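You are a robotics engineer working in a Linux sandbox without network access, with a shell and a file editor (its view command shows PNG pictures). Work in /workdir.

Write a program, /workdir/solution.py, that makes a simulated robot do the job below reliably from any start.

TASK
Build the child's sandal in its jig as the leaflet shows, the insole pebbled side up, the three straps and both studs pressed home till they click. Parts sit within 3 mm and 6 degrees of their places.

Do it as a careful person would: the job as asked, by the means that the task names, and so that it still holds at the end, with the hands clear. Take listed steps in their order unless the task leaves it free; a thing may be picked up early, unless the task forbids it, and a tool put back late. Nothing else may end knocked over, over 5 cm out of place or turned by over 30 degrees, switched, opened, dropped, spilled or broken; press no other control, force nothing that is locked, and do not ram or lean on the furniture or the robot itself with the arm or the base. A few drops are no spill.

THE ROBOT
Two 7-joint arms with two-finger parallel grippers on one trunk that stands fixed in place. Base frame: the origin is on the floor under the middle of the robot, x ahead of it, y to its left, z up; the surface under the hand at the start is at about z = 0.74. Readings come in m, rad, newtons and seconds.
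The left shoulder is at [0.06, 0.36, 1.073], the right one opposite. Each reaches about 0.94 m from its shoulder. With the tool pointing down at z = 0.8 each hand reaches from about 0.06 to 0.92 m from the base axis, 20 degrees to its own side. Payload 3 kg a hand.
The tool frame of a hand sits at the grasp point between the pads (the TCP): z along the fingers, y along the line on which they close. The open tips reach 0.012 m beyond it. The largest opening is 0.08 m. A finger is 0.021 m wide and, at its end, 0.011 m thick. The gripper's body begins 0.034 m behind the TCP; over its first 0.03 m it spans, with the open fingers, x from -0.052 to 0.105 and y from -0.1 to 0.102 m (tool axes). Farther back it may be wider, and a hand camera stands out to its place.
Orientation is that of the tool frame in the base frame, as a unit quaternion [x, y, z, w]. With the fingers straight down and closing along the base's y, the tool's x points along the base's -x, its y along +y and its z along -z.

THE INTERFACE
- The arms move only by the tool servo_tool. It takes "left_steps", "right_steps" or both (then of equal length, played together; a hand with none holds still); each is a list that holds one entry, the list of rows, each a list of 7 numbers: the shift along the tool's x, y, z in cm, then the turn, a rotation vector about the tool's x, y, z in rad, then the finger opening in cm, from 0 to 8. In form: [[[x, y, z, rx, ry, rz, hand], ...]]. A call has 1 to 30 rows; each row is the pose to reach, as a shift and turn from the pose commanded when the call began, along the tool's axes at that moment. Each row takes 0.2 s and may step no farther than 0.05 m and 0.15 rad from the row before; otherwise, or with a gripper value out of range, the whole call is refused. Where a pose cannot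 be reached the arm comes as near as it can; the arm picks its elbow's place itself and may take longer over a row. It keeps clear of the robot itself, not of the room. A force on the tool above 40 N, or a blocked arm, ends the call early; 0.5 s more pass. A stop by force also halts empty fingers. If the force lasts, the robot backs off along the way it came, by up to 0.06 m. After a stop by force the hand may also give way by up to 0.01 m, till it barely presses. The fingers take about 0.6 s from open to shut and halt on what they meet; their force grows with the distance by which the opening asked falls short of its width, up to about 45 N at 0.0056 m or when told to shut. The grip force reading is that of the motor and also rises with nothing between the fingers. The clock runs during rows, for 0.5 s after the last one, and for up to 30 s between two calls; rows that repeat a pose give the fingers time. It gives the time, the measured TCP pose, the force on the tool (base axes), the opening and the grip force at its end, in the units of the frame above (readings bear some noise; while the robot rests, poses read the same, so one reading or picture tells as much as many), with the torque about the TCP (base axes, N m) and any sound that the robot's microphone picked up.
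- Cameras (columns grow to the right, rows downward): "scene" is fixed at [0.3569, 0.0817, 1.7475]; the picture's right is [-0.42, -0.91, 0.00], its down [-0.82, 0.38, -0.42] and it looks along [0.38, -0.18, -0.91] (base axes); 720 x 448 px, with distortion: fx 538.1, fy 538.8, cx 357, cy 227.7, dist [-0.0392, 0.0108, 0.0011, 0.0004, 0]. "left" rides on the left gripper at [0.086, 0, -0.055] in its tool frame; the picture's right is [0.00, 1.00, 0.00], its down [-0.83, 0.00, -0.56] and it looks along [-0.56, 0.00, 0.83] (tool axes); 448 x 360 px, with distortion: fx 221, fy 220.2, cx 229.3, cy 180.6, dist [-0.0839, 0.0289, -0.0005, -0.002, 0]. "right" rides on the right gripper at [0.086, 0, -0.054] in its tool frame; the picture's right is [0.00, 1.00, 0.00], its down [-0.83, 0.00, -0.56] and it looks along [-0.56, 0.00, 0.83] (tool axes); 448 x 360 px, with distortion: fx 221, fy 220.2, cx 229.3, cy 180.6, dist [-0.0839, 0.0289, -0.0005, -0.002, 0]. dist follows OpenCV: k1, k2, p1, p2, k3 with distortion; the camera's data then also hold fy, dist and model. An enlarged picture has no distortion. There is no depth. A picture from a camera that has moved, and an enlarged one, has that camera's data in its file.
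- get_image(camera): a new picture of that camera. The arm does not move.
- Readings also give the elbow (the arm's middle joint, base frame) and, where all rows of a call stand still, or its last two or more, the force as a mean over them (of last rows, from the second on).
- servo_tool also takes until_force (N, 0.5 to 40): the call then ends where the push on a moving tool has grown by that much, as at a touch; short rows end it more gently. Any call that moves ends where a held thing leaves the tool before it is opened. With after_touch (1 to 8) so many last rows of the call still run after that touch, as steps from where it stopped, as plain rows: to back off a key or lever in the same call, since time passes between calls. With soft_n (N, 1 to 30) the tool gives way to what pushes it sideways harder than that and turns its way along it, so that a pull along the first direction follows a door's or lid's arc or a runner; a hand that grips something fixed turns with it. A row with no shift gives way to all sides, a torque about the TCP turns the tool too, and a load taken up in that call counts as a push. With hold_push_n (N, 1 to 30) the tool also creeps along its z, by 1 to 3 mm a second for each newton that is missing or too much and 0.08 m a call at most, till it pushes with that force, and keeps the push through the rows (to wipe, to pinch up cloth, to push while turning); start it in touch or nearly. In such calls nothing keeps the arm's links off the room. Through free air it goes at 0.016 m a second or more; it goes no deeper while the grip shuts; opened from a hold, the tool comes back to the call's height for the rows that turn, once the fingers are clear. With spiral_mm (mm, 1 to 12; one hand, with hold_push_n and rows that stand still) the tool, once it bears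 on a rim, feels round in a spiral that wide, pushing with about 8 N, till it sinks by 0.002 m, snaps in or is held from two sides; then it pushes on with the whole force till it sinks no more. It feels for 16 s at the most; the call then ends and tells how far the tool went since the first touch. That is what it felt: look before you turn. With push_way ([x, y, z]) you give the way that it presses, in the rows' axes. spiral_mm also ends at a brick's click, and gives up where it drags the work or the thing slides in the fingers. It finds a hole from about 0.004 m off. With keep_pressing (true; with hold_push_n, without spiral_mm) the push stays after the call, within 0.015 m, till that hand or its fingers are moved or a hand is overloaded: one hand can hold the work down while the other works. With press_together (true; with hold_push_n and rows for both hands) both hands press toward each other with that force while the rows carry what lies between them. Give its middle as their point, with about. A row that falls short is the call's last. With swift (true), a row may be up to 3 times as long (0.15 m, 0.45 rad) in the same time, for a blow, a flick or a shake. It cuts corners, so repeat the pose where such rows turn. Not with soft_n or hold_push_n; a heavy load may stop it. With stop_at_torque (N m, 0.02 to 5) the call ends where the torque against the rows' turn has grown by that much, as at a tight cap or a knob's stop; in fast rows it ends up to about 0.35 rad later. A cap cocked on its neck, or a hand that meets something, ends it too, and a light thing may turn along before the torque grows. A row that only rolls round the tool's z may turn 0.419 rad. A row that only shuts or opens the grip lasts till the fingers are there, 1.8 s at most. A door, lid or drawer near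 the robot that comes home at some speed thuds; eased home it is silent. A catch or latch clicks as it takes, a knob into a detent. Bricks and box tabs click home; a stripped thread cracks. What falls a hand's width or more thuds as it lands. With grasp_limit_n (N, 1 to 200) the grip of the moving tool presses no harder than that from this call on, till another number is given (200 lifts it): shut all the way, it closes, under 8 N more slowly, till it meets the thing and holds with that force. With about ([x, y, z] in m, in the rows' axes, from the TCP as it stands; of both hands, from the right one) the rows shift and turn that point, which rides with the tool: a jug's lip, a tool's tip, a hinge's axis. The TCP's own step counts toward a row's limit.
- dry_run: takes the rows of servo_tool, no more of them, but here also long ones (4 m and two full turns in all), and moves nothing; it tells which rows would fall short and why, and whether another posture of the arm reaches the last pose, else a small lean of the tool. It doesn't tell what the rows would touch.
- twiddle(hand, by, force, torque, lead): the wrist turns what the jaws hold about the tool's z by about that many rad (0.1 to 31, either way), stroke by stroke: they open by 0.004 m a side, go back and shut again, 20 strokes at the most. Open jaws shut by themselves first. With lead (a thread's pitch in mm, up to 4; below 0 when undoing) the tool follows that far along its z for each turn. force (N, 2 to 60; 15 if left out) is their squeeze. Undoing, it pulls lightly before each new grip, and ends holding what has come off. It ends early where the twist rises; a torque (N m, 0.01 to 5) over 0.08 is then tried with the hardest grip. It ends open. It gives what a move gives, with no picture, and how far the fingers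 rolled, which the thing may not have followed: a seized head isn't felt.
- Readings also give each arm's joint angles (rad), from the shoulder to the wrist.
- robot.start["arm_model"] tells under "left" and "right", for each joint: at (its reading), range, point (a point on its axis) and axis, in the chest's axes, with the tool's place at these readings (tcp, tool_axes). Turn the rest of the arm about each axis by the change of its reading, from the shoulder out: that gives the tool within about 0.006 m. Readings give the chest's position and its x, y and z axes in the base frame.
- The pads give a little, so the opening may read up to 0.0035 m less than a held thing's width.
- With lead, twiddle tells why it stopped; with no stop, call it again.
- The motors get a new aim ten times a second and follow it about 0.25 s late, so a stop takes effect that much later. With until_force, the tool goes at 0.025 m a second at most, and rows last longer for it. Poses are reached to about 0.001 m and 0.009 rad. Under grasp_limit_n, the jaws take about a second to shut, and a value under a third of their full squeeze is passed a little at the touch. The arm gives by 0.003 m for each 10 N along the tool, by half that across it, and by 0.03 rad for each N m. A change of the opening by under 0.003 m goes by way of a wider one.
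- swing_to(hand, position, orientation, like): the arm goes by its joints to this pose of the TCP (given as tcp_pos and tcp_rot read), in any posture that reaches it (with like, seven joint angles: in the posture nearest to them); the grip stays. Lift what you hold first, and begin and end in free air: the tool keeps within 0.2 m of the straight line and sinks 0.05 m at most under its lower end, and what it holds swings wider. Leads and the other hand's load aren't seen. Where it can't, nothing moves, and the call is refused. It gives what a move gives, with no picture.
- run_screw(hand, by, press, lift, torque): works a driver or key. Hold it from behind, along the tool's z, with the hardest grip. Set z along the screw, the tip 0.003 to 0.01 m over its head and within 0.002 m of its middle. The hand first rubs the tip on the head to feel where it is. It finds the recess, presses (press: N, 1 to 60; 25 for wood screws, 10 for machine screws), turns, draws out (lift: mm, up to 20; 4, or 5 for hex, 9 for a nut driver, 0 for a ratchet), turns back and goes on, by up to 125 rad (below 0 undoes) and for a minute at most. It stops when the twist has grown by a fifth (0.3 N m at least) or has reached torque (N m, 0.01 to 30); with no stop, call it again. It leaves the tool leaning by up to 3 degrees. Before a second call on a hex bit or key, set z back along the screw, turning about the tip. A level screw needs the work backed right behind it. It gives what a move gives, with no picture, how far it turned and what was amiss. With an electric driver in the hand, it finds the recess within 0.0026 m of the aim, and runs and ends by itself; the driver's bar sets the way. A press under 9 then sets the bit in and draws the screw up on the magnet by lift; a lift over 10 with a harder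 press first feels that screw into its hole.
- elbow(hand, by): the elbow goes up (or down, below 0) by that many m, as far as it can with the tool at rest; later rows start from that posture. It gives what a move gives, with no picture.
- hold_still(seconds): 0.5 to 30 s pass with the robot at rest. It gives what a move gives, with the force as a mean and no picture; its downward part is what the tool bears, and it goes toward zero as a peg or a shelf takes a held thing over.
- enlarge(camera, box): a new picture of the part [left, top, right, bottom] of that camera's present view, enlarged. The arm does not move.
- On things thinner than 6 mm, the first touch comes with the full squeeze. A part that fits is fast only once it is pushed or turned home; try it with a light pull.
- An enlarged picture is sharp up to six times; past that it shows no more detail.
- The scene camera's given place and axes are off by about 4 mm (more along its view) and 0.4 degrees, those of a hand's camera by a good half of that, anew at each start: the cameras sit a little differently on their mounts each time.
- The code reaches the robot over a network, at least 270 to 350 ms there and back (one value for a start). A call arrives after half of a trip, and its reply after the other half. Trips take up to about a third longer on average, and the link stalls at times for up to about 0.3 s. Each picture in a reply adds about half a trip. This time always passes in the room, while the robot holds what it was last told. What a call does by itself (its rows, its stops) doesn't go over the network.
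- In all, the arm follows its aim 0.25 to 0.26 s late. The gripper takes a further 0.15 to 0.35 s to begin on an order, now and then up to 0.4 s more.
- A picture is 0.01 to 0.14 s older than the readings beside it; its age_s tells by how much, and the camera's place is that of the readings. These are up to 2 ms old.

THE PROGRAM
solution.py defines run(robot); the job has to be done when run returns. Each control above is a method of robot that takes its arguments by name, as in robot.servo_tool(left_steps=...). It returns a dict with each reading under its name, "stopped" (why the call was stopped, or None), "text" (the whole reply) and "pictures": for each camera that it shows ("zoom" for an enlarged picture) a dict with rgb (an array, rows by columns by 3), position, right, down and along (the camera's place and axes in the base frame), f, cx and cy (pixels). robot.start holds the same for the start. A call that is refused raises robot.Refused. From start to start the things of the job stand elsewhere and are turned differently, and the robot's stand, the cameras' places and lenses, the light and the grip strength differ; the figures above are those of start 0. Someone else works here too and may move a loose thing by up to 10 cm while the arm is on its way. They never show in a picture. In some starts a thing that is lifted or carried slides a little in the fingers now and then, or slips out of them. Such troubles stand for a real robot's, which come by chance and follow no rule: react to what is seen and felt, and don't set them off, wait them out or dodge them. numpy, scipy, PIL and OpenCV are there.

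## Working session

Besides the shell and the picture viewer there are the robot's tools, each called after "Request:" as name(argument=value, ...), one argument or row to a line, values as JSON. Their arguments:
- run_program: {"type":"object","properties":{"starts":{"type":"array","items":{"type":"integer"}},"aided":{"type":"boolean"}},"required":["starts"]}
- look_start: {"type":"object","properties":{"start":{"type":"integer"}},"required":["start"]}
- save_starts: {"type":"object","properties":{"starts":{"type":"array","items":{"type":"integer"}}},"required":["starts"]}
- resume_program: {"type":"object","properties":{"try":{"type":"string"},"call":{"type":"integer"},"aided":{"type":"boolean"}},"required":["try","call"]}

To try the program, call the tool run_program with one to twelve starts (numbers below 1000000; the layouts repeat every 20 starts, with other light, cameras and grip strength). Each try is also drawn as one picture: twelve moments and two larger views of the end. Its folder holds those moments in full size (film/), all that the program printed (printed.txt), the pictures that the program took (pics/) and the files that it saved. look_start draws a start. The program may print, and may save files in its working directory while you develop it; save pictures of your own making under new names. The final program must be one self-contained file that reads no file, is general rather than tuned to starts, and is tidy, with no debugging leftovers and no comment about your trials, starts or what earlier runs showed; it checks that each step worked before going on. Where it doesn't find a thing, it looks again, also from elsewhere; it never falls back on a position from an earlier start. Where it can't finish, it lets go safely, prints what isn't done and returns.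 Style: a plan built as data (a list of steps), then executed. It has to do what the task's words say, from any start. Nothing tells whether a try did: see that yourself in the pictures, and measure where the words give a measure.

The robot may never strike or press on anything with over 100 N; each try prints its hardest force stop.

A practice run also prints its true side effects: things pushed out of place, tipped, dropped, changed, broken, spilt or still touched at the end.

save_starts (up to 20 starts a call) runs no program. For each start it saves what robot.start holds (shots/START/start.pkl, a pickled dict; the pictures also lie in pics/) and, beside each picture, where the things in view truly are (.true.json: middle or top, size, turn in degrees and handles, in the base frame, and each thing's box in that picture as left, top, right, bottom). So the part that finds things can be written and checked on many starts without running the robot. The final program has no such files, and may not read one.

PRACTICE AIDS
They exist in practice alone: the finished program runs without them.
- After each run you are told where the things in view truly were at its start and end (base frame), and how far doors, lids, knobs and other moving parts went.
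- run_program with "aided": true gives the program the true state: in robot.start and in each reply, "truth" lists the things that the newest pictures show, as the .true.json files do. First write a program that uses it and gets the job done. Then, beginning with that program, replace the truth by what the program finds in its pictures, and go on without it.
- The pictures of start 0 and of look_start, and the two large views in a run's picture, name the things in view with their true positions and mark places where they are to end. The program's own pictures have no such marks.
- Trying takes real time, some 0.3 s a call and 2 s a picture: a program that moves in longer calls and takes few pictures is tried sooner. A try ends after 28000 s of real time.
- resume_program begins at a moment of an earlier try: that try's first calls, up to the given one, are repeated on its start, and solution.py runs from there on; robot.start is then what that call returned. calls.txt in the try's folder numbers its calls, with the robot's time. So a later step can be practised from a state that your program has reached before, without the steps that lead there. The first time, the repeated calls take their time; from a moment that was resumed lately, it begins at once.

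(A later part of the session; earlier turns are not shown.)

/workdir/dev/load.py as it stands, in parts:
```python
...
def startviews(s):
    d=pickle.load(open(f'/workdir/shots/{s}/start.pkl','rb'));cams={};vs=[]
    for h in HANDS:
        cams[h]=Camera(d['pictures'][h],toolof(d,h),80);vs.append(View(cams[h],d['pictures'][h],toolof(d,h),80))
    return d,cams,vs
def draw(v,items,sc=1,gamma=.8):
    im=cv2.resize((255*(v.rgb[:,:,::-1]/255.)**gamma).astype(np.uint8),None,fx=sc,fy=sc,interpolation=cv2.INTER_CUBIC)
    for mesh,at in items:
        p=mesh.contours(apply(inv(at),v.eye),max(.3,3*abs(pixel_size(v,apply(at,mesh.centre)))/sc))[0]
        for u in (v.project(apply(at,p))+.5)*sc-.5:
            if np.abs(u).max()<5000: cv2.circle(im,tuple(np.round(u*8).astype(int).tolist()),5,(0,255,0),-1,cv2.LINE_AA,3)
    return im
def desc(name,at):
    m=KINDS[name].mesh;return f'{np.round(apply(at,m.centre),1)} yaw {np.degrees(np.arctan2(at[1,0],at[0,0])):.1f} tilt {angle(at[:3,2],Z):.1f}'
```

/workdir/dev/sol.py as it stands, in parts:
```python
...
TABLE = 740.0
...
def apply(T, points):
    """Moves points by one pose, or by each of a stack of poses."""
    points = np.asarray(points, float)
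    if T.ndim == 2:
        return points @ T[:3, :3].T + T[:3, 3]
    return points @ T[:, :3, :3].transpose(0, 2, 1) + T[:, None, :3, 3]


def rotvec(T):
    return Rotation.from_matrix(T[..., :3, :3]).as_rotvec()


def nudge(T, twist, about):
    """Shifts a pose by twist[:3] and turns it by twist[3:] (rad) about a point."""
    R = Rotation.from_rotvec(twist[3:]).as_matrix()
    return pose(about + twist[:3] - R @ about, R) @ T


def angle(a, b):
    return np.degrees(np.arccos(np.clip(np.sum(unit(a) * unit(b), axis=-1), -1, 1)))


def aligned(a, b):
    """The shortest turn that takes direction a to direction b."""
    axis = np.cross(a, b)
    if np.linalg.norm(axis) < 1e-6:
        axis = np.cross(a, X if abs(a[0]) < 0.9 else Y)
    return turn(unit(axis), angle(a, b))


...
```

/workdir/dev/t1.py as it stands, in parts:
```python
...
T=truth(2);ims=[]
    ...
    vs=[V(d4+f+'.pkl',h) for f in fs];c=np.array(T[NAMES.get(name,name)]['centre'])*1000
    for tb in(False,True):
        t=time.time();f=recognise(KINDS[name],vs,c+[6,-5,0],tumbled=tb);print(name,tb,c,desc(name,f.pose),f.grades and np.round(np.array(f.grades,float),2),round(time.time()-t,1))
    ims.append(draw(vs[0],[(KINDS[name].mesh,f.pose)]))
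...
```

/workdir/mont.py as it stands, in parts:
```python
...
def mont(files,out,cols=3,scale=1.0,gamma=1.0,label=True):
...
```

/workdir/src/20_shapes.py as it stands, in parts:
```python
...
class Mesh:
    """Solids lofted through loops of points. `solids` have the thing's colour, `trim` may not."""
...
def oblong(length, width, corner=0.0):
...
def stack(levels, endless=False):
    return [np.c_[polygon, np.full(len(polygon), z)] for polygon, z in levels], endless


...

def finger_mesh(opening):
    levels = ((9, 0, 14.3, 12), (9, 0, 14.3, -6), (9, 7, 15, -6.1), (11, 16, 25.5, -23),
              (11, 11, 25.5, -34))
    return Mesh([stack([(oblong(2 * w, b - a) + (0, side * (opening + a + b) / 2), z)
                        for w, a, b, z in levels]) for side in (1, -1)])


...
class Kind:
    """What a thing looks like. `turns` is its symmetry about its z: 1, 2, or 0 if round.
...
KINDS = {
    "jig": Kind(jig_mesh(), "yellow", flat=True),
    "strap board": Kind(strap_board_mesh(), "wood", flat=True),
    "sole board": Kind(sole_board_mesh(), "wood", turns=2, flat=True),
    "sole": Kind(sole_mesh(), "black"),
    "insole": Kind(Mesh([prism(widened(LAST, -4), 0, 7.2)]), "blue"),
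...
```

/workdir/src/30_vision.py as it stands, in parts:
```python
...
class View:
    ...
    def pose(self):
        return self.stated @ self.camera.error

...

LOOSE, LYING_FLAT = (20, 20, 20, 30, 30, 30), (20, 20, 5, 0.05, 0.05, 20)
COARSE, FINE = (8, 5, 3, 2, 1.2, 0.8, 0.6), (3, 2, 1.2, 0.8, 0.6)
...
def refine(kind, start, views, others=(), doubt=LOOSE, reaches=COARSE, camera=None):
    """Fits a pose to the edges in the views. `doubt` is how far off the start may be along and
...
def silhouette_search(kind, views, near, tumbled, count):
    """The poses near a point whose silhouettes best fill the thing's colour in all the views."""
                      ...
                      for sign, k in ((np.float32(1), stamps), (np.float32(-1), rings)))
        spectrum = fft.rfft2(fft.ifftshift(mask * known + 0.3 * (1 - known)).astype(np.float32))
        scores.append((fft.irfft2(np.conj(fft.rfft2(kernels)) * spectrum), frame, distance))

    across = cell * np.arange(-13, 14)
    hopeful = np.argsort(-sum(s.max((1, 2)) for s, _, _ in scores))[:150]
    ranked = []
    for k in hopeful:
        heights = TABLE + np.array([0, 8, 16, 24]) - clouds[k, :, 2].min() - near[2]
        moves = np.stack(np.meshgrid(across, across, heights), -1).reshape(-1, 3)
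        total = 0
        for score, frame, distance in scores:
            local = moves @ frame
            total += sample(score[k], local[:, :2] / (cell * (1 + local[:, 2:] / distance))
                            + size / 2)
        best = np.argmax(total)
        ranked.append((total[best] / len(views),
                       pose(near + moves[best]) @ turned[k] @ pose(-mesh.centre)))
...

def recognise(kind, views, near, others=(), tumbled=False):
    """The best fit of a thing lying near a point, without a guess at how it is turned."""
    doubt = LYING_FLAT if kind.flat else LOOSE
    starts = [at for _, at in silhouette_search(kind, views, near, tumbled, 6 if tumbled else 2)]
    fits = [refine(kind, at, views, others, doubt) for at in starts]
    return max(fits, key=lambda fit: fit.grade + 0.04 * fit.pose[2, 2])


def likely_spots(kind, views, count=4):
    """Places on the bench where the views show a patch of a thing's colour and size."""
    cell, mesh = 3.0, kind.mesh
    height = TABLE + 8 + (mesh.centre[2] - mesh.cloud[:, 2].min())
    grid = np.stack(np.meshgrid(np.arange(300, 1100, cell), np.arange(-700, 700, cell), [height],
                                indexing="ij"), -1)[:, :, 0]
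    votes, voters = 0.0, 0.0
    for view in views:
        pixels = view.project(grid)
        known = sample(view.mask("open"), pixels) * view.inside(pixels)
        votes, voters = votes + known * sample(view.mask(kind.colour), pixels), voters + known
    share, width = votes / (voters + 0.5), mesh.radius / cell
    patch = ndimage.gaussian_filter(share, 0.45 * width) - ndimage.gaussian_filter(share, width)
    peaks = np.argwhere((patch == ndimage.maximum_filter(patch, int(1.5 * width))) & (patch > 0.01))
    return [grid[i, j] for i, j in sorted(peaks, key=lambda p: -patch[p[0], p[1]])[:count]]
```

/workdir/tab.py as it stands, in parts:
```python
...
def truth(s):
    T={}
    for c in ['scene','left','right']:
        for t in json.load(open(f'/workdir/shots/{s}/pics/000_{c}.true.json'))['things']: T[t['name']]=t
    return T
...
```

View /workdir/start0/pics/000_scene.png

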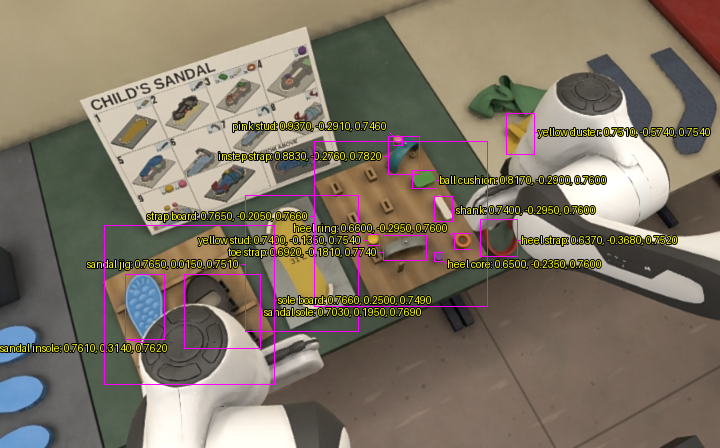

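```bash
cd /workdir; python3 tab.py | head -80; cat tab.py; cat mont.py; ls pics shots/0 shots/0/pics
```

```text
sandal jig
   0 0.765 0.015 0.751 -90.0 0 |   1 0.665 -0.035 0.751 -90.0 0 |   2 0.665 0.015 0.751 -90.0 0 |   3 0.615 0.015 0.751 -90.0 0 |   4 0.665 0.015 0.751 -90.0 0 |   5 0.615 0.115 0.751 -90.0 0 |   6 0.615 0.015 0.751 -90.0 0 |   7 0.665 0.065 0.751 -90.0 0 |   8 0.565 -0.035 0.751 -90.0 0 |   9 0.715 -0.085 0.751 -90.0 0 |   10 0.665 0.115 0.751 -90.0 0 |   11 0.715 0.065 0.751 -90.0 0 |   12 0.615 -0.035 0.751 -90.0 0 |   13 0.615 0.065 0.751 -90.0 0 |   14 0.615 0.015 0.751 -90.0 0 |   15 0.665 0.015 0.751 -90.0 0 |   16 0.715 0.065 0.751 -90.0 0 |   17 0.715 0.015 0.751 -90.0 0 |   18 0.765 -0.035 0.751 -90.0 0 |   19 0.665 0.015 0.751 -90.0 0 |
sandal sole
   0 0.703 0.195 0.769 -76.0 0 |   1 0.654 0.162 0.769 83.0 0 |   2 0.702 0.18 0.769 -86.0 0 |   3 0.605 0.184 0.769 -88.0 0 |   4 0.685 0.179 0.769 -91.0 0 |   5 0.615 0.274 0.769 -90.0 0 |   6 0.599 0.177 0.769 -87.0 0 |   7 0.671 0.23 0.769 -84.0 0 |   8 0.565 0.124 0.769 -90.0 0 |   9 0.741 0.098 0.769 -95.0 8 |   10 0.633 0.284 0.769 -96.0 0 |   11 0.686 0.224 0.769 90.0 0 |   12 0.654 0.123 0.769 -92.0 0 |   13 0.681 0.236 0.77 -87.0 8 |   14 0.552 0.171 0.766 103.0 8 |   15 0.645 0.182 0.769 -86.0 0 |   16 0.721 0.234 0.769 -88.0 0 |   17 0.739 0.177 0.769 -86.0 0 |   18 0.75 0.117 0.769 -90.0 0 |   19 0.657 0.171 0.769 106.0 0 |
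sandal insole
   0 0.761 0.314 0.762 -85.0 0 |   1 0.69 0.261 0.762 -96.0 0 |   2 0.693 0.304 0.762 -86.0 0 |   3 0.601 0.309 0.762 -88.0 0 |   4 0.688 0.304 0.762 -91.0 0 |   5 0.615 0.4 0.762 -90.0 0 |   6 0.594 0.302 0.762 -87.0 0 |   7 0.659 0.354 0.762 -84.0 0 |   8 0.565 0.249 0.762 -90.0 0 |   9 0.675 0.209 0.762 -86.0 0 |   10 0.645 0.409 0.762 -96.0 0 |   11 0.732 0.35 0.762 -93.0 0 |   12 0.657 0.248 0.762 -92.0 0 |   13 0.628 0.349 0.762 -92.0 0 |   14 0.629 0.3 0.762 -86.0 0 |   15 0.635 0.307 0.762 -86.0 0 |   16 0.715 0.359 0.762 -88.0 0 |   17 0.73 0.302 0.762 -86.0 0 |   18 0.751 0.242 0.762 -90.0 0 |   19 0.688 0.301 0.762 -90.0 0 |
sole board
   0 0.766 0.25 0.749 -85.0 0 |   1 0.683 0.197 0.749 -96.0 0 |   2 0.698 0.24 0.749 -86.0 0 |   3 0.603 0.244 0.749 -88.0 0 |   4 0.686 0.239 0.749 -91.0 0 |   5 0.615 0.335 0.749 -90.0 0 |   6 0.597 0.238 0.749 -87.0 0 |   7 0.665 0.29 0.749 -84.0 0 |   8 0.565 0.185 0.749 -90.0 0 |   9 0.679 0.145 0.749 -86.0 0 |   10 0.639 0.345 0.749 -96.0 0 |   11 0.729 0.285 0.749 -93.0 0 |   12 0.655 0.184 0.749 -92.0 0 |   13 0.626 0.285 0.749 -92.0 0 |   14 0.634 0.236 0.749 -86.0 0 |   15 0.64 0.243 0.749 -86.0 0 |   16 0.718 0.295 0.749 -88.0 0 |   17 0.735 0.238 0.749 -86.0 0 |   18 0.75 0.178 0.749 -90.0 0 |   19 0.688 0.236 0.749 -90.0 0 |
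strap board
   0 0.765 -0.205 0.766 -90.0 0 |   1 0.665 -0.255 0.766 -90.0 0 |   2 0.665 -0.205 0.766 -90.0 0 |   3 0.615 -0.205 0.766 -90.0 0 |   4 0.665 -0.205 0.766 -90.0 0 |   5 0.615 -0.105 0.766 -90.0 0 |   6 0.607 -0.211 0.766 -88.0 0 |   7 0.672 -0.152 0.766 -87.0 0 |   8 0.565 -0.255 0.766 -90.0 0 |   9 0.715 -0.305 0.766 -90.0 0 |   10 0.673 -0.1 0.766 -91.0 0 |   11 0.715 -0.155 0.766 -90.0 0 |   12 0.611 -0.252 0.766 -90.0 0 |   13 0.615 -0.155 0.766 -90.0 0 |   14 0.615 -0.205 0.766 -90.0 0 |   15 0.68 -0.198 0.766 -91.0 0 |   16 0.715 -0.155 0.766 -90.0 0 |   17 0.707 -0.203 0.766 -89.0 0 |   18 0.767 -0.255 0.766 -93.0 0 |   19 0.665 -0.205 0.766 -90.0 0 |
toe strap
   0 0.692 -0.181 0.774 -99.0 0 |   1 0.64 -0.271 0.774 -8.0 0 |   2 0.492 -0.248 0.766 -93.0 0 |   3 0.614 -0.375 0.766 148.0 0 |   4 0.922 -0.291 0.766 156.0 0 |   5 0.861 -0.178 0.766 167.0 0 |   6 0.708 -0.125 0.774 16.0 0 |   7 0.806 -0.212 0.774 -115.0 0 |   8 0.535 -0.434 0.766 77.0 0 |   9 0.722 -0.199 0.774 17.0 0 |   10 0.874 -0.282 0.766 -1.0 0 |   11 0.86 -0.339 0.766 -31.0 0 |   12 0.651 -0.225 0.774 -66.0 0 |   13 0.879 -0.256 0.766 4.0 0 |   14 0.591 -0.087 0.774 9.0 0 |   15 0.852 -0.223 0.77 -177.0 6 |   16 0.587 -0.101 0.774 119.0 0 |   17 0.93 -0.244 0.766 29.0 0 |   18 0.865 -0.194 0.774 -98.0 0 |   19 0.781 -0.186 0.774 56.0 0 |
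instep strap
   0 0.883 -0.276 0.782 115.0 0 |   1 0.626 -0.166 0.782 51.0 0 |   2 0.629 -0.388 0.774 -15.0 0 |   3 0.908 -0.324 0.774 149.0 0 |   4 0.689 -0.221 0.782 28.0 0 |   5 0.85 -0.234 0.774 6.0 0 |   6 0.647 -0.217 0.782 173.0 0 |   7 0.502 0.081 0.774 -76.0 0 |   8 0.593 -0.276 0.782 -3.0 0 |   9 0.744 -0.279 0.782 -139.0 0 |   10 0.854 -0.233 0.774 8.0 0 |   11 0.71 -0.141 0.782 -68.0 0 |   12 0.733 -0.419 0.774 -176.0 0 |   13 0.74 -0.185 0.779 148.0 8 |   14 0.793 -0.36 0.774 154.0 0 |   15 0.596 -0.378 0.774 140.0 0 |   16 0.742 -0.054 0.782 -150.0 0 |   17 0.73 -0.093 0.782 11.0 0 |   18 0.78 -0.241 0.782 160.0 0 |   19 0.672 -0.371 0.774 -100.0 0 |
heel strap
   0 0.637 -0.368 0.752 -105.0 45 |   1 0.642 -0.434 0.752 4.0 45 |   2 0.586 -0.155 0.779 -90.0 0 |   3 0.601 -0.186 0.76 -11.0 45 |   4 0.581 -0.132 0.778 -46.0 1 |   5 0.583 -0.254 0.755 -147.0 38 |   6 0.678 -0.411 0.752 3.0 45 |   7 0.71 -0.148 0.76 81.0 45 |   8 0.877 -0.306 0.752 55.0 45 |   9 0.614 -0.215 0.766 95.0 32 |   10 0.636 -0.07 0.766 -67.0 32 |   11 0.637 -0.065 0.763 146.0 52 |   12 0.502 -0.426 0.752 112.0 45 |   13 0.658 -0.335 0.752 83.0 45 |   14 0.489 -0.103 0.757 148.0 43 |   15 0.874 -0.293 0.752 -119.0 45 |   16 0.67 -0.187 0.76 -72.0 45 |   17 0.627 -0.154 0.779 -89.0 0 |   18 0.768 -0.154 0.763 92.0 30 |   19 0.54 -0.12 0.771 41.0 11 |
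pink stud
   0 0.937 -0.291 0.746 -13.0 0 |   1 0.525 -0.181 0.754 -95.0 0 |   2 0.707 -0.228 0.754 -151.0 0 |   3 0.695 -0.383 0.746 144.0 0 |   4 0.521 -0.38 0.746 104.0 0 |   5 0.629 -0.049 0.754 88.0 0 |   6 0.804 -0.313 0.746 -16.0 0 |   7 0.683 -0.034 0.754 -71.0 0 |   8 0.635 -0.399 0.746 -171.0 0 |   9 0.634 -0.459 0.746 -151.0 0 |   10 0.636 -0.276 0.746 -122.0 0 |   11 0.804 -0.05 0.754 136.0 0 |   12 0.58 -0.216 0.754 101.0 0 |   13 0.598 -0.186 0.754 -130.0 0 |   14 0.613 -0.21 0.754 157.0 0 |   15 0.714 -0.223 0.754 35.0 0 |   16 0.9 -0.226 0.746 134.0 0 |   17 0.778 -0.137 0.754 -77.0 0 |   18 0.85 -0.42 0.746 -114.0 0 |   19 0.508 -0.206 0.751 90.0 38 |
yellow stud
   0 0.74 -0.135 0.754 86.0 0 |   1 0.882 -0.323 0.746 118.0 0 |   2 0.788 -0.362 0.746 105.0 0 |   3 0.498 -0.394 0.746 -137.0 0 |   4 0.648 -0.349 0.746 119.0 0 |   5 0.782 0.032 0.746 -168.0 0 |   6 0.569 -0.166 0.754 -121.0 0 |   7 0.869 -0.284 0.746 -58.0 0 |   8 0.473 -0.418 0.746 -104.0 0 |   9 0.809 -0.32 0.754 -5.0 0 |   10 0.825 0.062 0.746 90.0 0 |   11 0.725 -0.31 0.746 111.0 0 |   12 0.767 -0.323 0.752 -175.0 39 |   13 0.656 -0.174 0.754 -21.0 0 |   14 0.552 -0.355 0.746 -69.0 0 |   15 0.641 -0.138 0.754 84.0 0 |   16 0.86 -0.302 0.746 -137.0 0 |   17 0.88 -0.339 0.746 2.0 0 |   18 0.748 -0.391 0.746 143.0 0 |   19 0.759 -0.067 0.751 -20.0 86 |
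sandal leaflet
   1 1.002 -0.047 0.873 -76.0 0 |   5 0.938 0.126 0.873 -92.0 0 |   7 0.973 0.086 0.873 -84.0 0 |   8 0.851 0.001 0.873 -91.0 0 |
import json,sys
def truth(s):
    T={}
    for c in ['scene','left','right']:
        for t in json.load(open(f'/workdir/shots/{s}/pics/000_{c}.true.json'))['things']: T[t['name']]=t
    return T
if __name__=='__main__':
  for n in ['sandal jig','sandal sole','sandal insole','sole board','strap board','toe strap','instep strap','heel strap','pink stud','yellow stud','sandal leaflet']:
    print(n)
    for s in range(20):
        t=truth(s).get(n)
        if t: print('  ',s,*t['centre'],t['yaw'],t['tilt'],end=' |')
    print()
import sys,cv2,numpy as np,glob
def mont(files,out,cols=3,scale=1.0,gamma=1.0,label=True):
    ims=[]
    for f in files:
        im=cv2.imread(f) if isinstance(f,str) else f
        if gamma!=1: im=(255*(im/255.)**gamma).astype(np.uint8)
        if scale!=1: im=cv2.resize(im,None,fx=scale,fy=scale,interpolation=cv2.INTER_AREA if scale<1 else cv2.INTER_CUBIC)
        im=im.copy()
        if label and isinstance(f,str): cv2.putText(im,f.split('/')[-1][:-4],(3,12),0,.4,(0,255,255),1)
        ims.append(im)
    H=max(i.shape[0] for i in ims);W=max(i.shape[1] for i in ims)
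    rows=-(-len(ims)//cols); o=np.zeros((rows*H,cols*W,3),np.uint8)
    for k,i in enumerate(ims): o[k//cols*H:k//cols*H+i.shape[0],k%cols*W:k%cols*W+i.shape[1]]=i
    cv2.imwrite(out,o)
if __name__=='__main__':
    mont(sys.argv[5:],sys.argv[1],int(sys.argv[2]),float(sys.argv[3]),float(sys.argv[4]))
pics:
leaf.png
m.png
m2.png
sheet0.png
sheet1.png
sheet2.png
sheet3.png
sheet4.png

shots/0:
pics
start.pkl

shots/0/pics:
000_left.json
000_left.png
000_left.true.json
000_right.json
000_right.png
000_right.true.json
000_scene.json
000_scene.png
000_scene.true.json
```

```bash
cd /workdir; df -h . | tail -1; python3 - <<'E'
from tab import truth
import collections,pickle,numpy as np
S=collections.defaultdict(set)
for s in range(20):
    for n,t in truth(s).items(): S[n].add(tuple(t.get('size',())))
for n in S: print(n,len(S[n]),sorted(S[n])[:3])
print(truth(8)['sandal leaflet'])
d=pickle.load(open('shots/2/start.pkl','rb'));print(d.keys());print(d['arm_model']['left']);print(d['arm_model']['right']['range'])
for s in range(0,20,3):
    d=pickle.load(open(f'shots/{s}/start.pkl','rb'));print(s,d['left_tcp_pos'],d['right_tcp_pos'],d['chest position'],d['left_tcp_rot'],d['pictures']['left']['f'])
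E
head -20 runs/006_start2/calls.txt | cut -c1-220; ls runs/006_start2 | head -30
```

```text
/dev/vda        252G  1.7G   80G   2% /
sandal jig 1 [(0.14, 0.25, 0.022)]
sandal sole 1 [(0.091, 0.208, 0.022)]
heel ring 1 [(0.031, 0.031, 0.008)]
heel core 1 [(0.017, 0.017, 0.008)]
shank 1 [(0.016, 0.056, 0.008)]
ball cushion 1 [(0.046, 0.03, 0.008)]
sandal insole 1 [(0.068, 0.2, 0.009)]
toe strap 1 [(0.084, 0.021, 0.053)]
instep strap 1 [(0.079, 0.024, 0.068)]
heel strap 1 [(0.066, 0.059, 0.058)]
pink stud 1 [(0.019, 0.019, 0.013)]
yellow stud 1 [(0.022, 0.022, 0.013)]
strap board 1 [(0.25, 0.3, 0.052)]
yellow duster 1 [()]
sole board 1 [(0.25, 0.26, 0.018)]
sandal leaflet 1 [(0.42, 0.193, 0.265)]
green buffing cloth 1 [()]
yellow-banded insole pair 1 [(0.056, 0.166, 0.018)]
green-banded insole pair 1 [(0.061, 0.179, 0.018)]
{'name': 'sandal leaflet', 'centre': [0.851, 0.001, 0.873], 'size': [0.42, 0.193, 0.265], 'yaw': -91.0, 'tilt': 0, 'foot_top_z': [0.74, 1.005], 'box': [257, 162, 456, 335]}
dict_keys(['stopped', 'text', 'clock', 'left_tcp_pos', 'left_tcp_rot', 'left_ft_force', 'left_wrist_torque', 'left_opening', 'left_grasp_force', 'left_joint angles', 'left_elbow', 'right_tcp_pos', 'right_tcp_rot', 'right_ft_force', 'right_wrist_torque', 'right_opening', 'right_grasp_force', 'right_joint angles', 'right_elbow', 'chest position', 'chest axes', 'pictures', 'arm_model'])
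{'at': [0.33982, -0.12566, 0.09093, 2.27975, 0.01361, 0.98716, 0.42307], 'range': [[-2.86234, 2.86234], [-1.72788, 1.72788], [-2.86234, 2.86234], [0.10472, 3.03687], [-2.86234, 2.86234], [-0.57596, 3.12414], [-3.64774, 2.07694]], 'point': [[0.06, 0.36, 0.0], [0.06, 0.36, 0.0], [0.0227, 0.3732, 0.3135], [0.097, 0.339, 0.3238], [0.4302, 0.1879, 0.181], [0.4302, 0.1879, 0.181], [0.5105, 0.1518, 0.074]], 'axis': [[0.0, 0.0, -1.0], [0.3333, 0.9428, 0.0], [0.1181, -0.0418, -0.9921], [0.4169, 0.9089, 0.0114], [-0.761, 0.3422, 0.5512], [0.4101, 0.912, 0.0001], [0.0002, -0.0001, 1.0]], 'slides': [False, False, False, False, False, False, False], 'tcp': [0.5105, 0.1518, -0.026], 'tool_axes': [[-1.0, -0.0004, 0.0002], [-0.0004, 1.0, 0.0001], [-0.0002, 0.0001, -1.0]]}
[[-2.86234, 2.86234], [-1.72788, 1.72788], [-2.86234, 2.86234], [0.10472, 3.03687], [-2.86234, 2.86234], [-0.57596, 3.12414], [-3.64774, 2.07694]]
0 [0.5037, 0.1632, 1.0379] [0.5941, -0.3075, 1.003] [0.0001, -0.0001, 1.0731] [0.0, 1.0, 0.0, 0.0] 221.0
3 [0.5243, 0.1968, 0.9967] [0.4852, -0.1722, 1.0115] [-0.0001, 0.0, 1.0729] [0.0, 1.0, 0.0, 0.0] 221.0
6 [0.4936, 0.1463, 1.0756] [0.5755, -0.3302, 0.9797] [-0.0002, -0.0, 1.073] [0.0, 1.0, 0.0, 0.0] 221.0
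9 [0.5031, 0.1115, 1.0273] [0.541, -0.3911, 0.979] [0.0001, -0.0001, 1.0731] [0.0, 1.0, 0.0, 0.0] 221.0
12 [0.5056, 0.1094, 1.0858] [0.5055, -0.4085, 1.034] [-0.0001, 0.0001, 1.0729] [0.0, 1.0, 0.0, 0.0] 221.0
15 [0.5045, 0.2161, 1.0515] [0.4847, -0.2103, 1.0683] [0.0001, 0.0, 1.0732] [0.0, 1.0, 0.0, -0.001] 221.0
18 [0.5501, 0.1995, 0.9832] [0.5416, -0.3147, 0.9828] [0.0002, 0.0, 1.073] [0.0, 1.0, 0.0, 0.0] 221.0
1 2.1 s servo_tool
2 4.4 s swing_to
3 5.7 s hold_still
4 6.1 s enlarge
5 6.6 s enlarge
6 7.2 s enlarge
7 10.1 s swing_to
8 11.4 s hold_still
9 11.8 s enlarge
10 12.4 s enlarge
11 12.9 s enlarge
12 17.1 s swing_to
13 18.4 s hold_still
14 18.8 s enlarge
15 19.3 s enlarge
16 19.9 s enlarge
17 21.7 s swing_to
18 23.1 s hold_still
19 23.4 s enlarge
20 24.0 s enlarge
c0_0.pkl
c0_0.png
c0_1.pkl
c0_1.png
c0_2.pkl
c0_2.png
c10_0.pkl
c10_0.png
c10_1.pkl
c10_1.png
c10_2.pkl
c10_2.png
c1_0.pkl
c1_0.png
c1_1.pkl
c1_1.png
c1_2.pkl
c1_2.png
c2_0.pkl
c2_0.png
c2_1.pkl
c2_1.png
c2_2.pkl
c2_2.png
c3_0.pkl
c3_0.png
c3_1.pkl
c3_1.png
c3_2.pkl
c3_2.png
```

```bash
cd /workdir; python3 mont.py pics/m.png 3 1 1 shots/8/pics/000_left.png shots/8/pics/000_right.png shots/1/pics/000_left.png shots/1/pics/000_right.png shots/18/pics/000_left.png shots/10/pics/000_right.png
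```

```text
(no output)
```

View /workdir/pics/m.png

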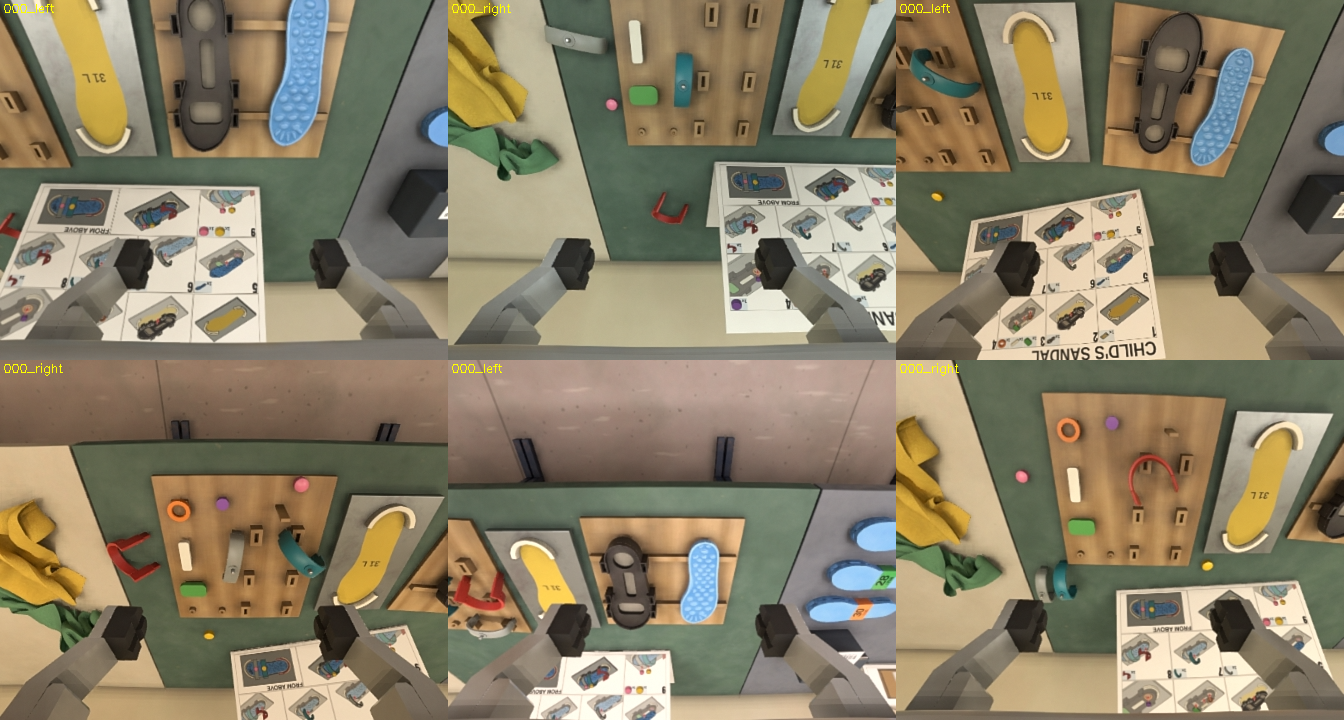

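```bash
cd /workdir; python3 - <<'E'
import re
p='src/20_shapes.py';s=open(p).read()
s=s.replace('''def finger_mesh(opening):''','''def leaflet_mesh():
    return Mesh([stack([(oblong(193 - 190 * t, 420) + (96.5 + 39 * t, 0), 265 * t)
                        for t in np.linspace(0, 1, 25)])])


def finger_mesh(opening):''')
s=s.replace('''    "sole": Kind(''','''    "leaflet": Kind(leaflet_mesh(), "paper", flat=True),
    "sole": Kind(''')
open(p,'w').write(s)
p='src/30_vision.py';s=open(p).read()
s=s.replace('''        heights = TABLE + np.array([0, 8, 16, 24]) - clouds[k, :, 2].min() - near[2]
''','''        lowest = apply(turned[k], mesh.points - mesh.centre)[:, 2].min()
        heights = TABLE + np.array([0] if kind.flat else [0, 8, 16, 24]) - lowest - near[2]
''')
s=s.replace('''LOOSE, LYING_FLAT = (20, 20, 20, 30, 30, 30), (20, 20, 5, 0.05, 0.05, 20)''','''LOOSE, LEVEL = (20, 20, 20, 30, 30, 30), (20, 20, 10, 0.05, 0.05, 20)
SLIDING = (20, 20, 0.1, 0.05, 0.05, 20)''')
a=s.index('def recognise(');b=s.index('def likely_spots')
s=s[:a]+'''def fit_at_rest(kind, start, views, others=(), reaches=COARSE):
    """Refines the pose of a thing on the bench. It counts as level unless a tilt fits better."""
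    if kind.flat:
        return refine(kind, start, views, others, SLIDING, [3 * r for r in reaches[:3]] + [*FINE])
    free = refine(kind, start, views, others, LOOSE, reaches)
    up = free.pose[:3, 2] * (np.sign(free.pose[2, 2]) if kind.flips else 1)
    if angle(up, Z) > 35:
        return free
    upright = nudge(free.pose, np.r_[0, 0, 0, rotvec(aligned(up, Z))],
                    apply(free.pose, kind.mesh.centre))
    level = refine(kind, upright, views, others, LEVEL, FINE)
    return free if free.grade > level.grade + 0.03 else level


def recognise(kind, views, near, others=()):
    """The best fit of a thing lying near a point, without a guess at how it is turned."""
    fits = []
    for tumbled, count in ((False, 2), (True, 5)):
        fits += [fit_at_rest(kind, at, views, others)
                 for _, at in silhouette_search(kind, views, near, tumbled, count)]
        best = max(fits, key=lambda fit: fit.grade + 0.04 * fit.pose[2, 2])
        if kind.flat or best.grade > 0.8:
            break
    return best


'''+s[b:]
open(p,'w').write(s)
E
cd dev; sed -i 's/for tb in(False,True):/for tb in(True,):/; s/,tumbled=tb//' t1.py; python3 t1.py
cat > t2.py <<'E'
from load import *
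ims=[]
for s in range(20):
    d,cams,vs=startviews(s);T=truth(s)
    t=time.time();K=KINDS['jig']
    sp=likely_spots(K,vs);fs=[recognise(K,vs,p) for p in sp[:2]];f=max(fs,key=lambda f:f.grade)
    print(s,T['sandal jig']['centre'],desc('jig',f.pose),np.round([g.grade for g in fs],2),round(time.time()-t,1))
    K=KINDS['leaflet'];g=recognise(K,vs,f.pose[:3,3]+[290,0,120])
    print('   ',T.get('sandal leaflet',{}).get('centre'),T.get('sandal leaflet',{}).get('yaw'),desc('leaflet',g.pose),round(g.grade,2),round(time.time()-t,1))
    ims.append(draw(vs[s%2],[(KINDS['jig'].mesh,f.pose),(K.mesh,g.pose)]))
mont(ims,'../pics/m.png',5,.7)
E
python3 t2.py
```

```text
jig True [665.  15. 751.] [665.6  13.  751.4] yaw 0.1 tilt 0.0 [0.61 0.83] 1.3
sole True [702. 180. 769.] [701.5 178.9 770.5] yaw 4.2 tilt 0.0 [0.65 0.76] 7.7
insole True [693. 304. 762.] [692.4 303.6 763.1] yaw 4.2 tilt 0.0 [0.91 0.76] 4.5
ring True [ 560. -295.  760.] [ 559.6 -294.9  760.1] yaw -2.3 tilt 0.0 [0.86 0.92] 0.9
core True [ 550. -235.  760.] [ 549.6 -234.8  760.2] yaw 10.0 tilt 0.0 [0.89 0.73] 1.8
shank True [ 640. -295.  760.] [ 639.7 -294.9  759.9] yaw 0.0 tilt 0.0 [0.85 0.93] 0.6
cushion True [ 717. -290.  760.] [ 716.9 -289.8  759.7] yaw -0.1 tilt 0.0 [0.91 0.83] 0.7
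toe strap True [ 492. -248.  766.] [ 491.6 -247.9  762.8] yaw -3.4 tilt 0.0 [0.71 0.91] 3.9
instep strap True [ 629. -388.  774.] [ 628.6 -388.5  770.6] yaw 74.9 tilt 0.0 [0.86 0.77] 3.8
heel strap True [ 586. -155.  779.] [ 585.6 -154.7  779.1] yaw 0.0 tilt 0.0 [0.74 0.75] 5.2
pink stud True [ 707. -228.  754.] [ 706.9 -227.9  755.1] yaw 4.2 tilt 0.0 [0.85 0.87] 0.5
strap board True [ 665. -205.  766.] [ 664.6 -204.8  743.9] yaw -0.0 tilt 0.0 [0.54 0.53] 0.7
0 [0.765, 0.015, 0.751] [765.1  11.3 751.1] yaw -0.2 tilt 0.0 [0.12 0.53] 1.2
    None None [1025.7   58.2  872.5] yaw -12.7 tilt 0.0 0.22 1.5
1 [0.665, -0.035, 0.751] [660.3 -37.  751.3] yaw -0.1 tilt 0.0 [0.31 0.19] 1.6
    [1.002, -0.047, 0.873] -76.0 [1000.9  -47.6  872.5] yaw 13.5 tilt 0.0 0.39 1.9
2 [0.665, 0.015, 0.751] [665.6  12.6 751.3] yaw -0.1 tilt 0.0 [0.21 0.36] 1.2
    None None [999.6  -3.  872.5] yaw 5.2 tilt 0.0 0.64 1.4
3 [0.615, 0.015, 0.751] [614.4  12.9 751.2] yaw -0.1 tilt 0.0 [0.7  0.14] 1.4
    None None [951.5  39.3 872.6] yaw -7.4 tilt 0.0 0.52 1.7
4 [0.665, 0.015, 0.751] [665.5  13.6 751.3] yaw 0.3 tilt 0.0 [0.72 0.19] 1.3
    None None [948.5  32.3 872.6] yaw 3.6 tilt 0.0 0.46 1.5
5 [0.615, 0.115, 0.751] [614.6 115.1 751.5] yaw 0.6 tilt 0.0 [0.21 0.45] 1.3
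    [0.938, 0.126, 0.873] -92.0 [942.7 126.9 872.5] yaw -2.2 tilt 0.0 0.49 1.6
6 [0.615, 0.015, 0.751] [611.3  10.4 751.3] yaw -2.3 tilt 0.0 [0.16 0.37] 1.4
    None None [920.9 -13.2 872.5] yaw 1.7 tilt 0.0 0.55 1.6
7 [0.665, 0.065, 0.751] [661.8  62.8 751.4] yaw 0.1 tilt 0.0 [0.14 0.69] 1.2
    [0.973, 0.086, 0.873] -84.0 [977.5  86.3 872.5] yaw 5.8 tilt 0.0 0.6 1.5
8 [0.565, -0.035, 0.751] [563.4 -32.8 751.3] yaw 0.6 tilt 0.0 [0.24 0.21] 1.2
    [0.851, 0.001, 0.873] -91.0 [853.3  27.2 872.5] yaw -1.1 tilt 0.0 0.34 1.5
9 [0.715, -0.085, 0.751] [712.2 -88.5 751.2] yaw -1.3 tilt 0.0 [0.18 0.39] 1.1
    None None [1027.6  -74.   872.5] yaw 105.5 tilt 0.0 0.17 1.3
10 [0.665, 0.115, 0.751] [662.5 115.7 751.4] yaw -0.3 tilt 0.0 [0.21 0.36] 1.0
    None None [983.9  86.6 872.5] yaw 3.2 tilt 0.1 0.49 1.2
11 [0.715, 0.065, 0.751] [714.7  64.  751.4] yaw 0.1 tilt 0.0 [0.12 0.27] 1.1
    None None [1049.2  104.2  872.5] yaw -10.2 tilt 0.0 0.15 1.3
12 [0.615, -0.035, 0.751] [612.9 -34.  751.2] yaw 0.2 tilt 0.0 [0.13 0.65] 1.1
    None None [928.  -36.3 872.5] yaw -5.4 tilt 0.0 0.54 1.3
13 [0.615, 0.065, 0.751] [611.6  63.9 751.3] yaw -0.1 tilt 0.0 [0.18 0.66] 1.2
    None None [926.7  13.8 872.5] yaw 1.8 tilt 0.0 0.39 1.4
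14 [0.615, 0.015, 0.751] [617.6  15.6 751.2] yaw -0.1 tilt 0.0 [0.21 0.61] 1.5
    None None [944.9 -15.8 872.5] yaw 170.5 tilt 0.1 0.36 1.7
15 [0.665, 0.015, 0.751] [668.5  13.1 751.3] yaw 0.2 tilt 0.0 [0.19 0.55] 1.4
    None None [959.9  39.2 872.5] yaw -0.1 tilt 0.0 0.23 1.6
16 [0.715, 0.065, 0.751] [717.6  69.2 751.3] yaw 0.2 tilt 0.0 [0.19 0.3 ] 1.3
    None None [1047.7  100.4  872.5] yaw -11.1 tilt 0.0 0.19 1.5
17 [0.715, 0.015, 0.751] [715.2  17.1 751.3] yaw -0.4 tilt 0.0 [0.14 0.32] 1.1
    None None [1032.5   66.   872.5] yaw -167.5 tilt 0.0 0.33 1.4
18 [0.765, -0.035, 0.751] [766.1 -32.1 751.3] yaw -176.8 tilt 0.0 [0.22 0.23] 1.2
    None None [ 983.3 -113.1  872.5] yaw 82.6 tilt 0.0 0.08 1.5
19 [0.665, 0.015, 0.751] [664.4  15.4 751.2] yaw -0.1 tilt 0.1 [0.21 0.35] 1.4
    None None [965.2 -36.1 872.5] yaw -174.0 tilt 0.0 0.35 1.7
```

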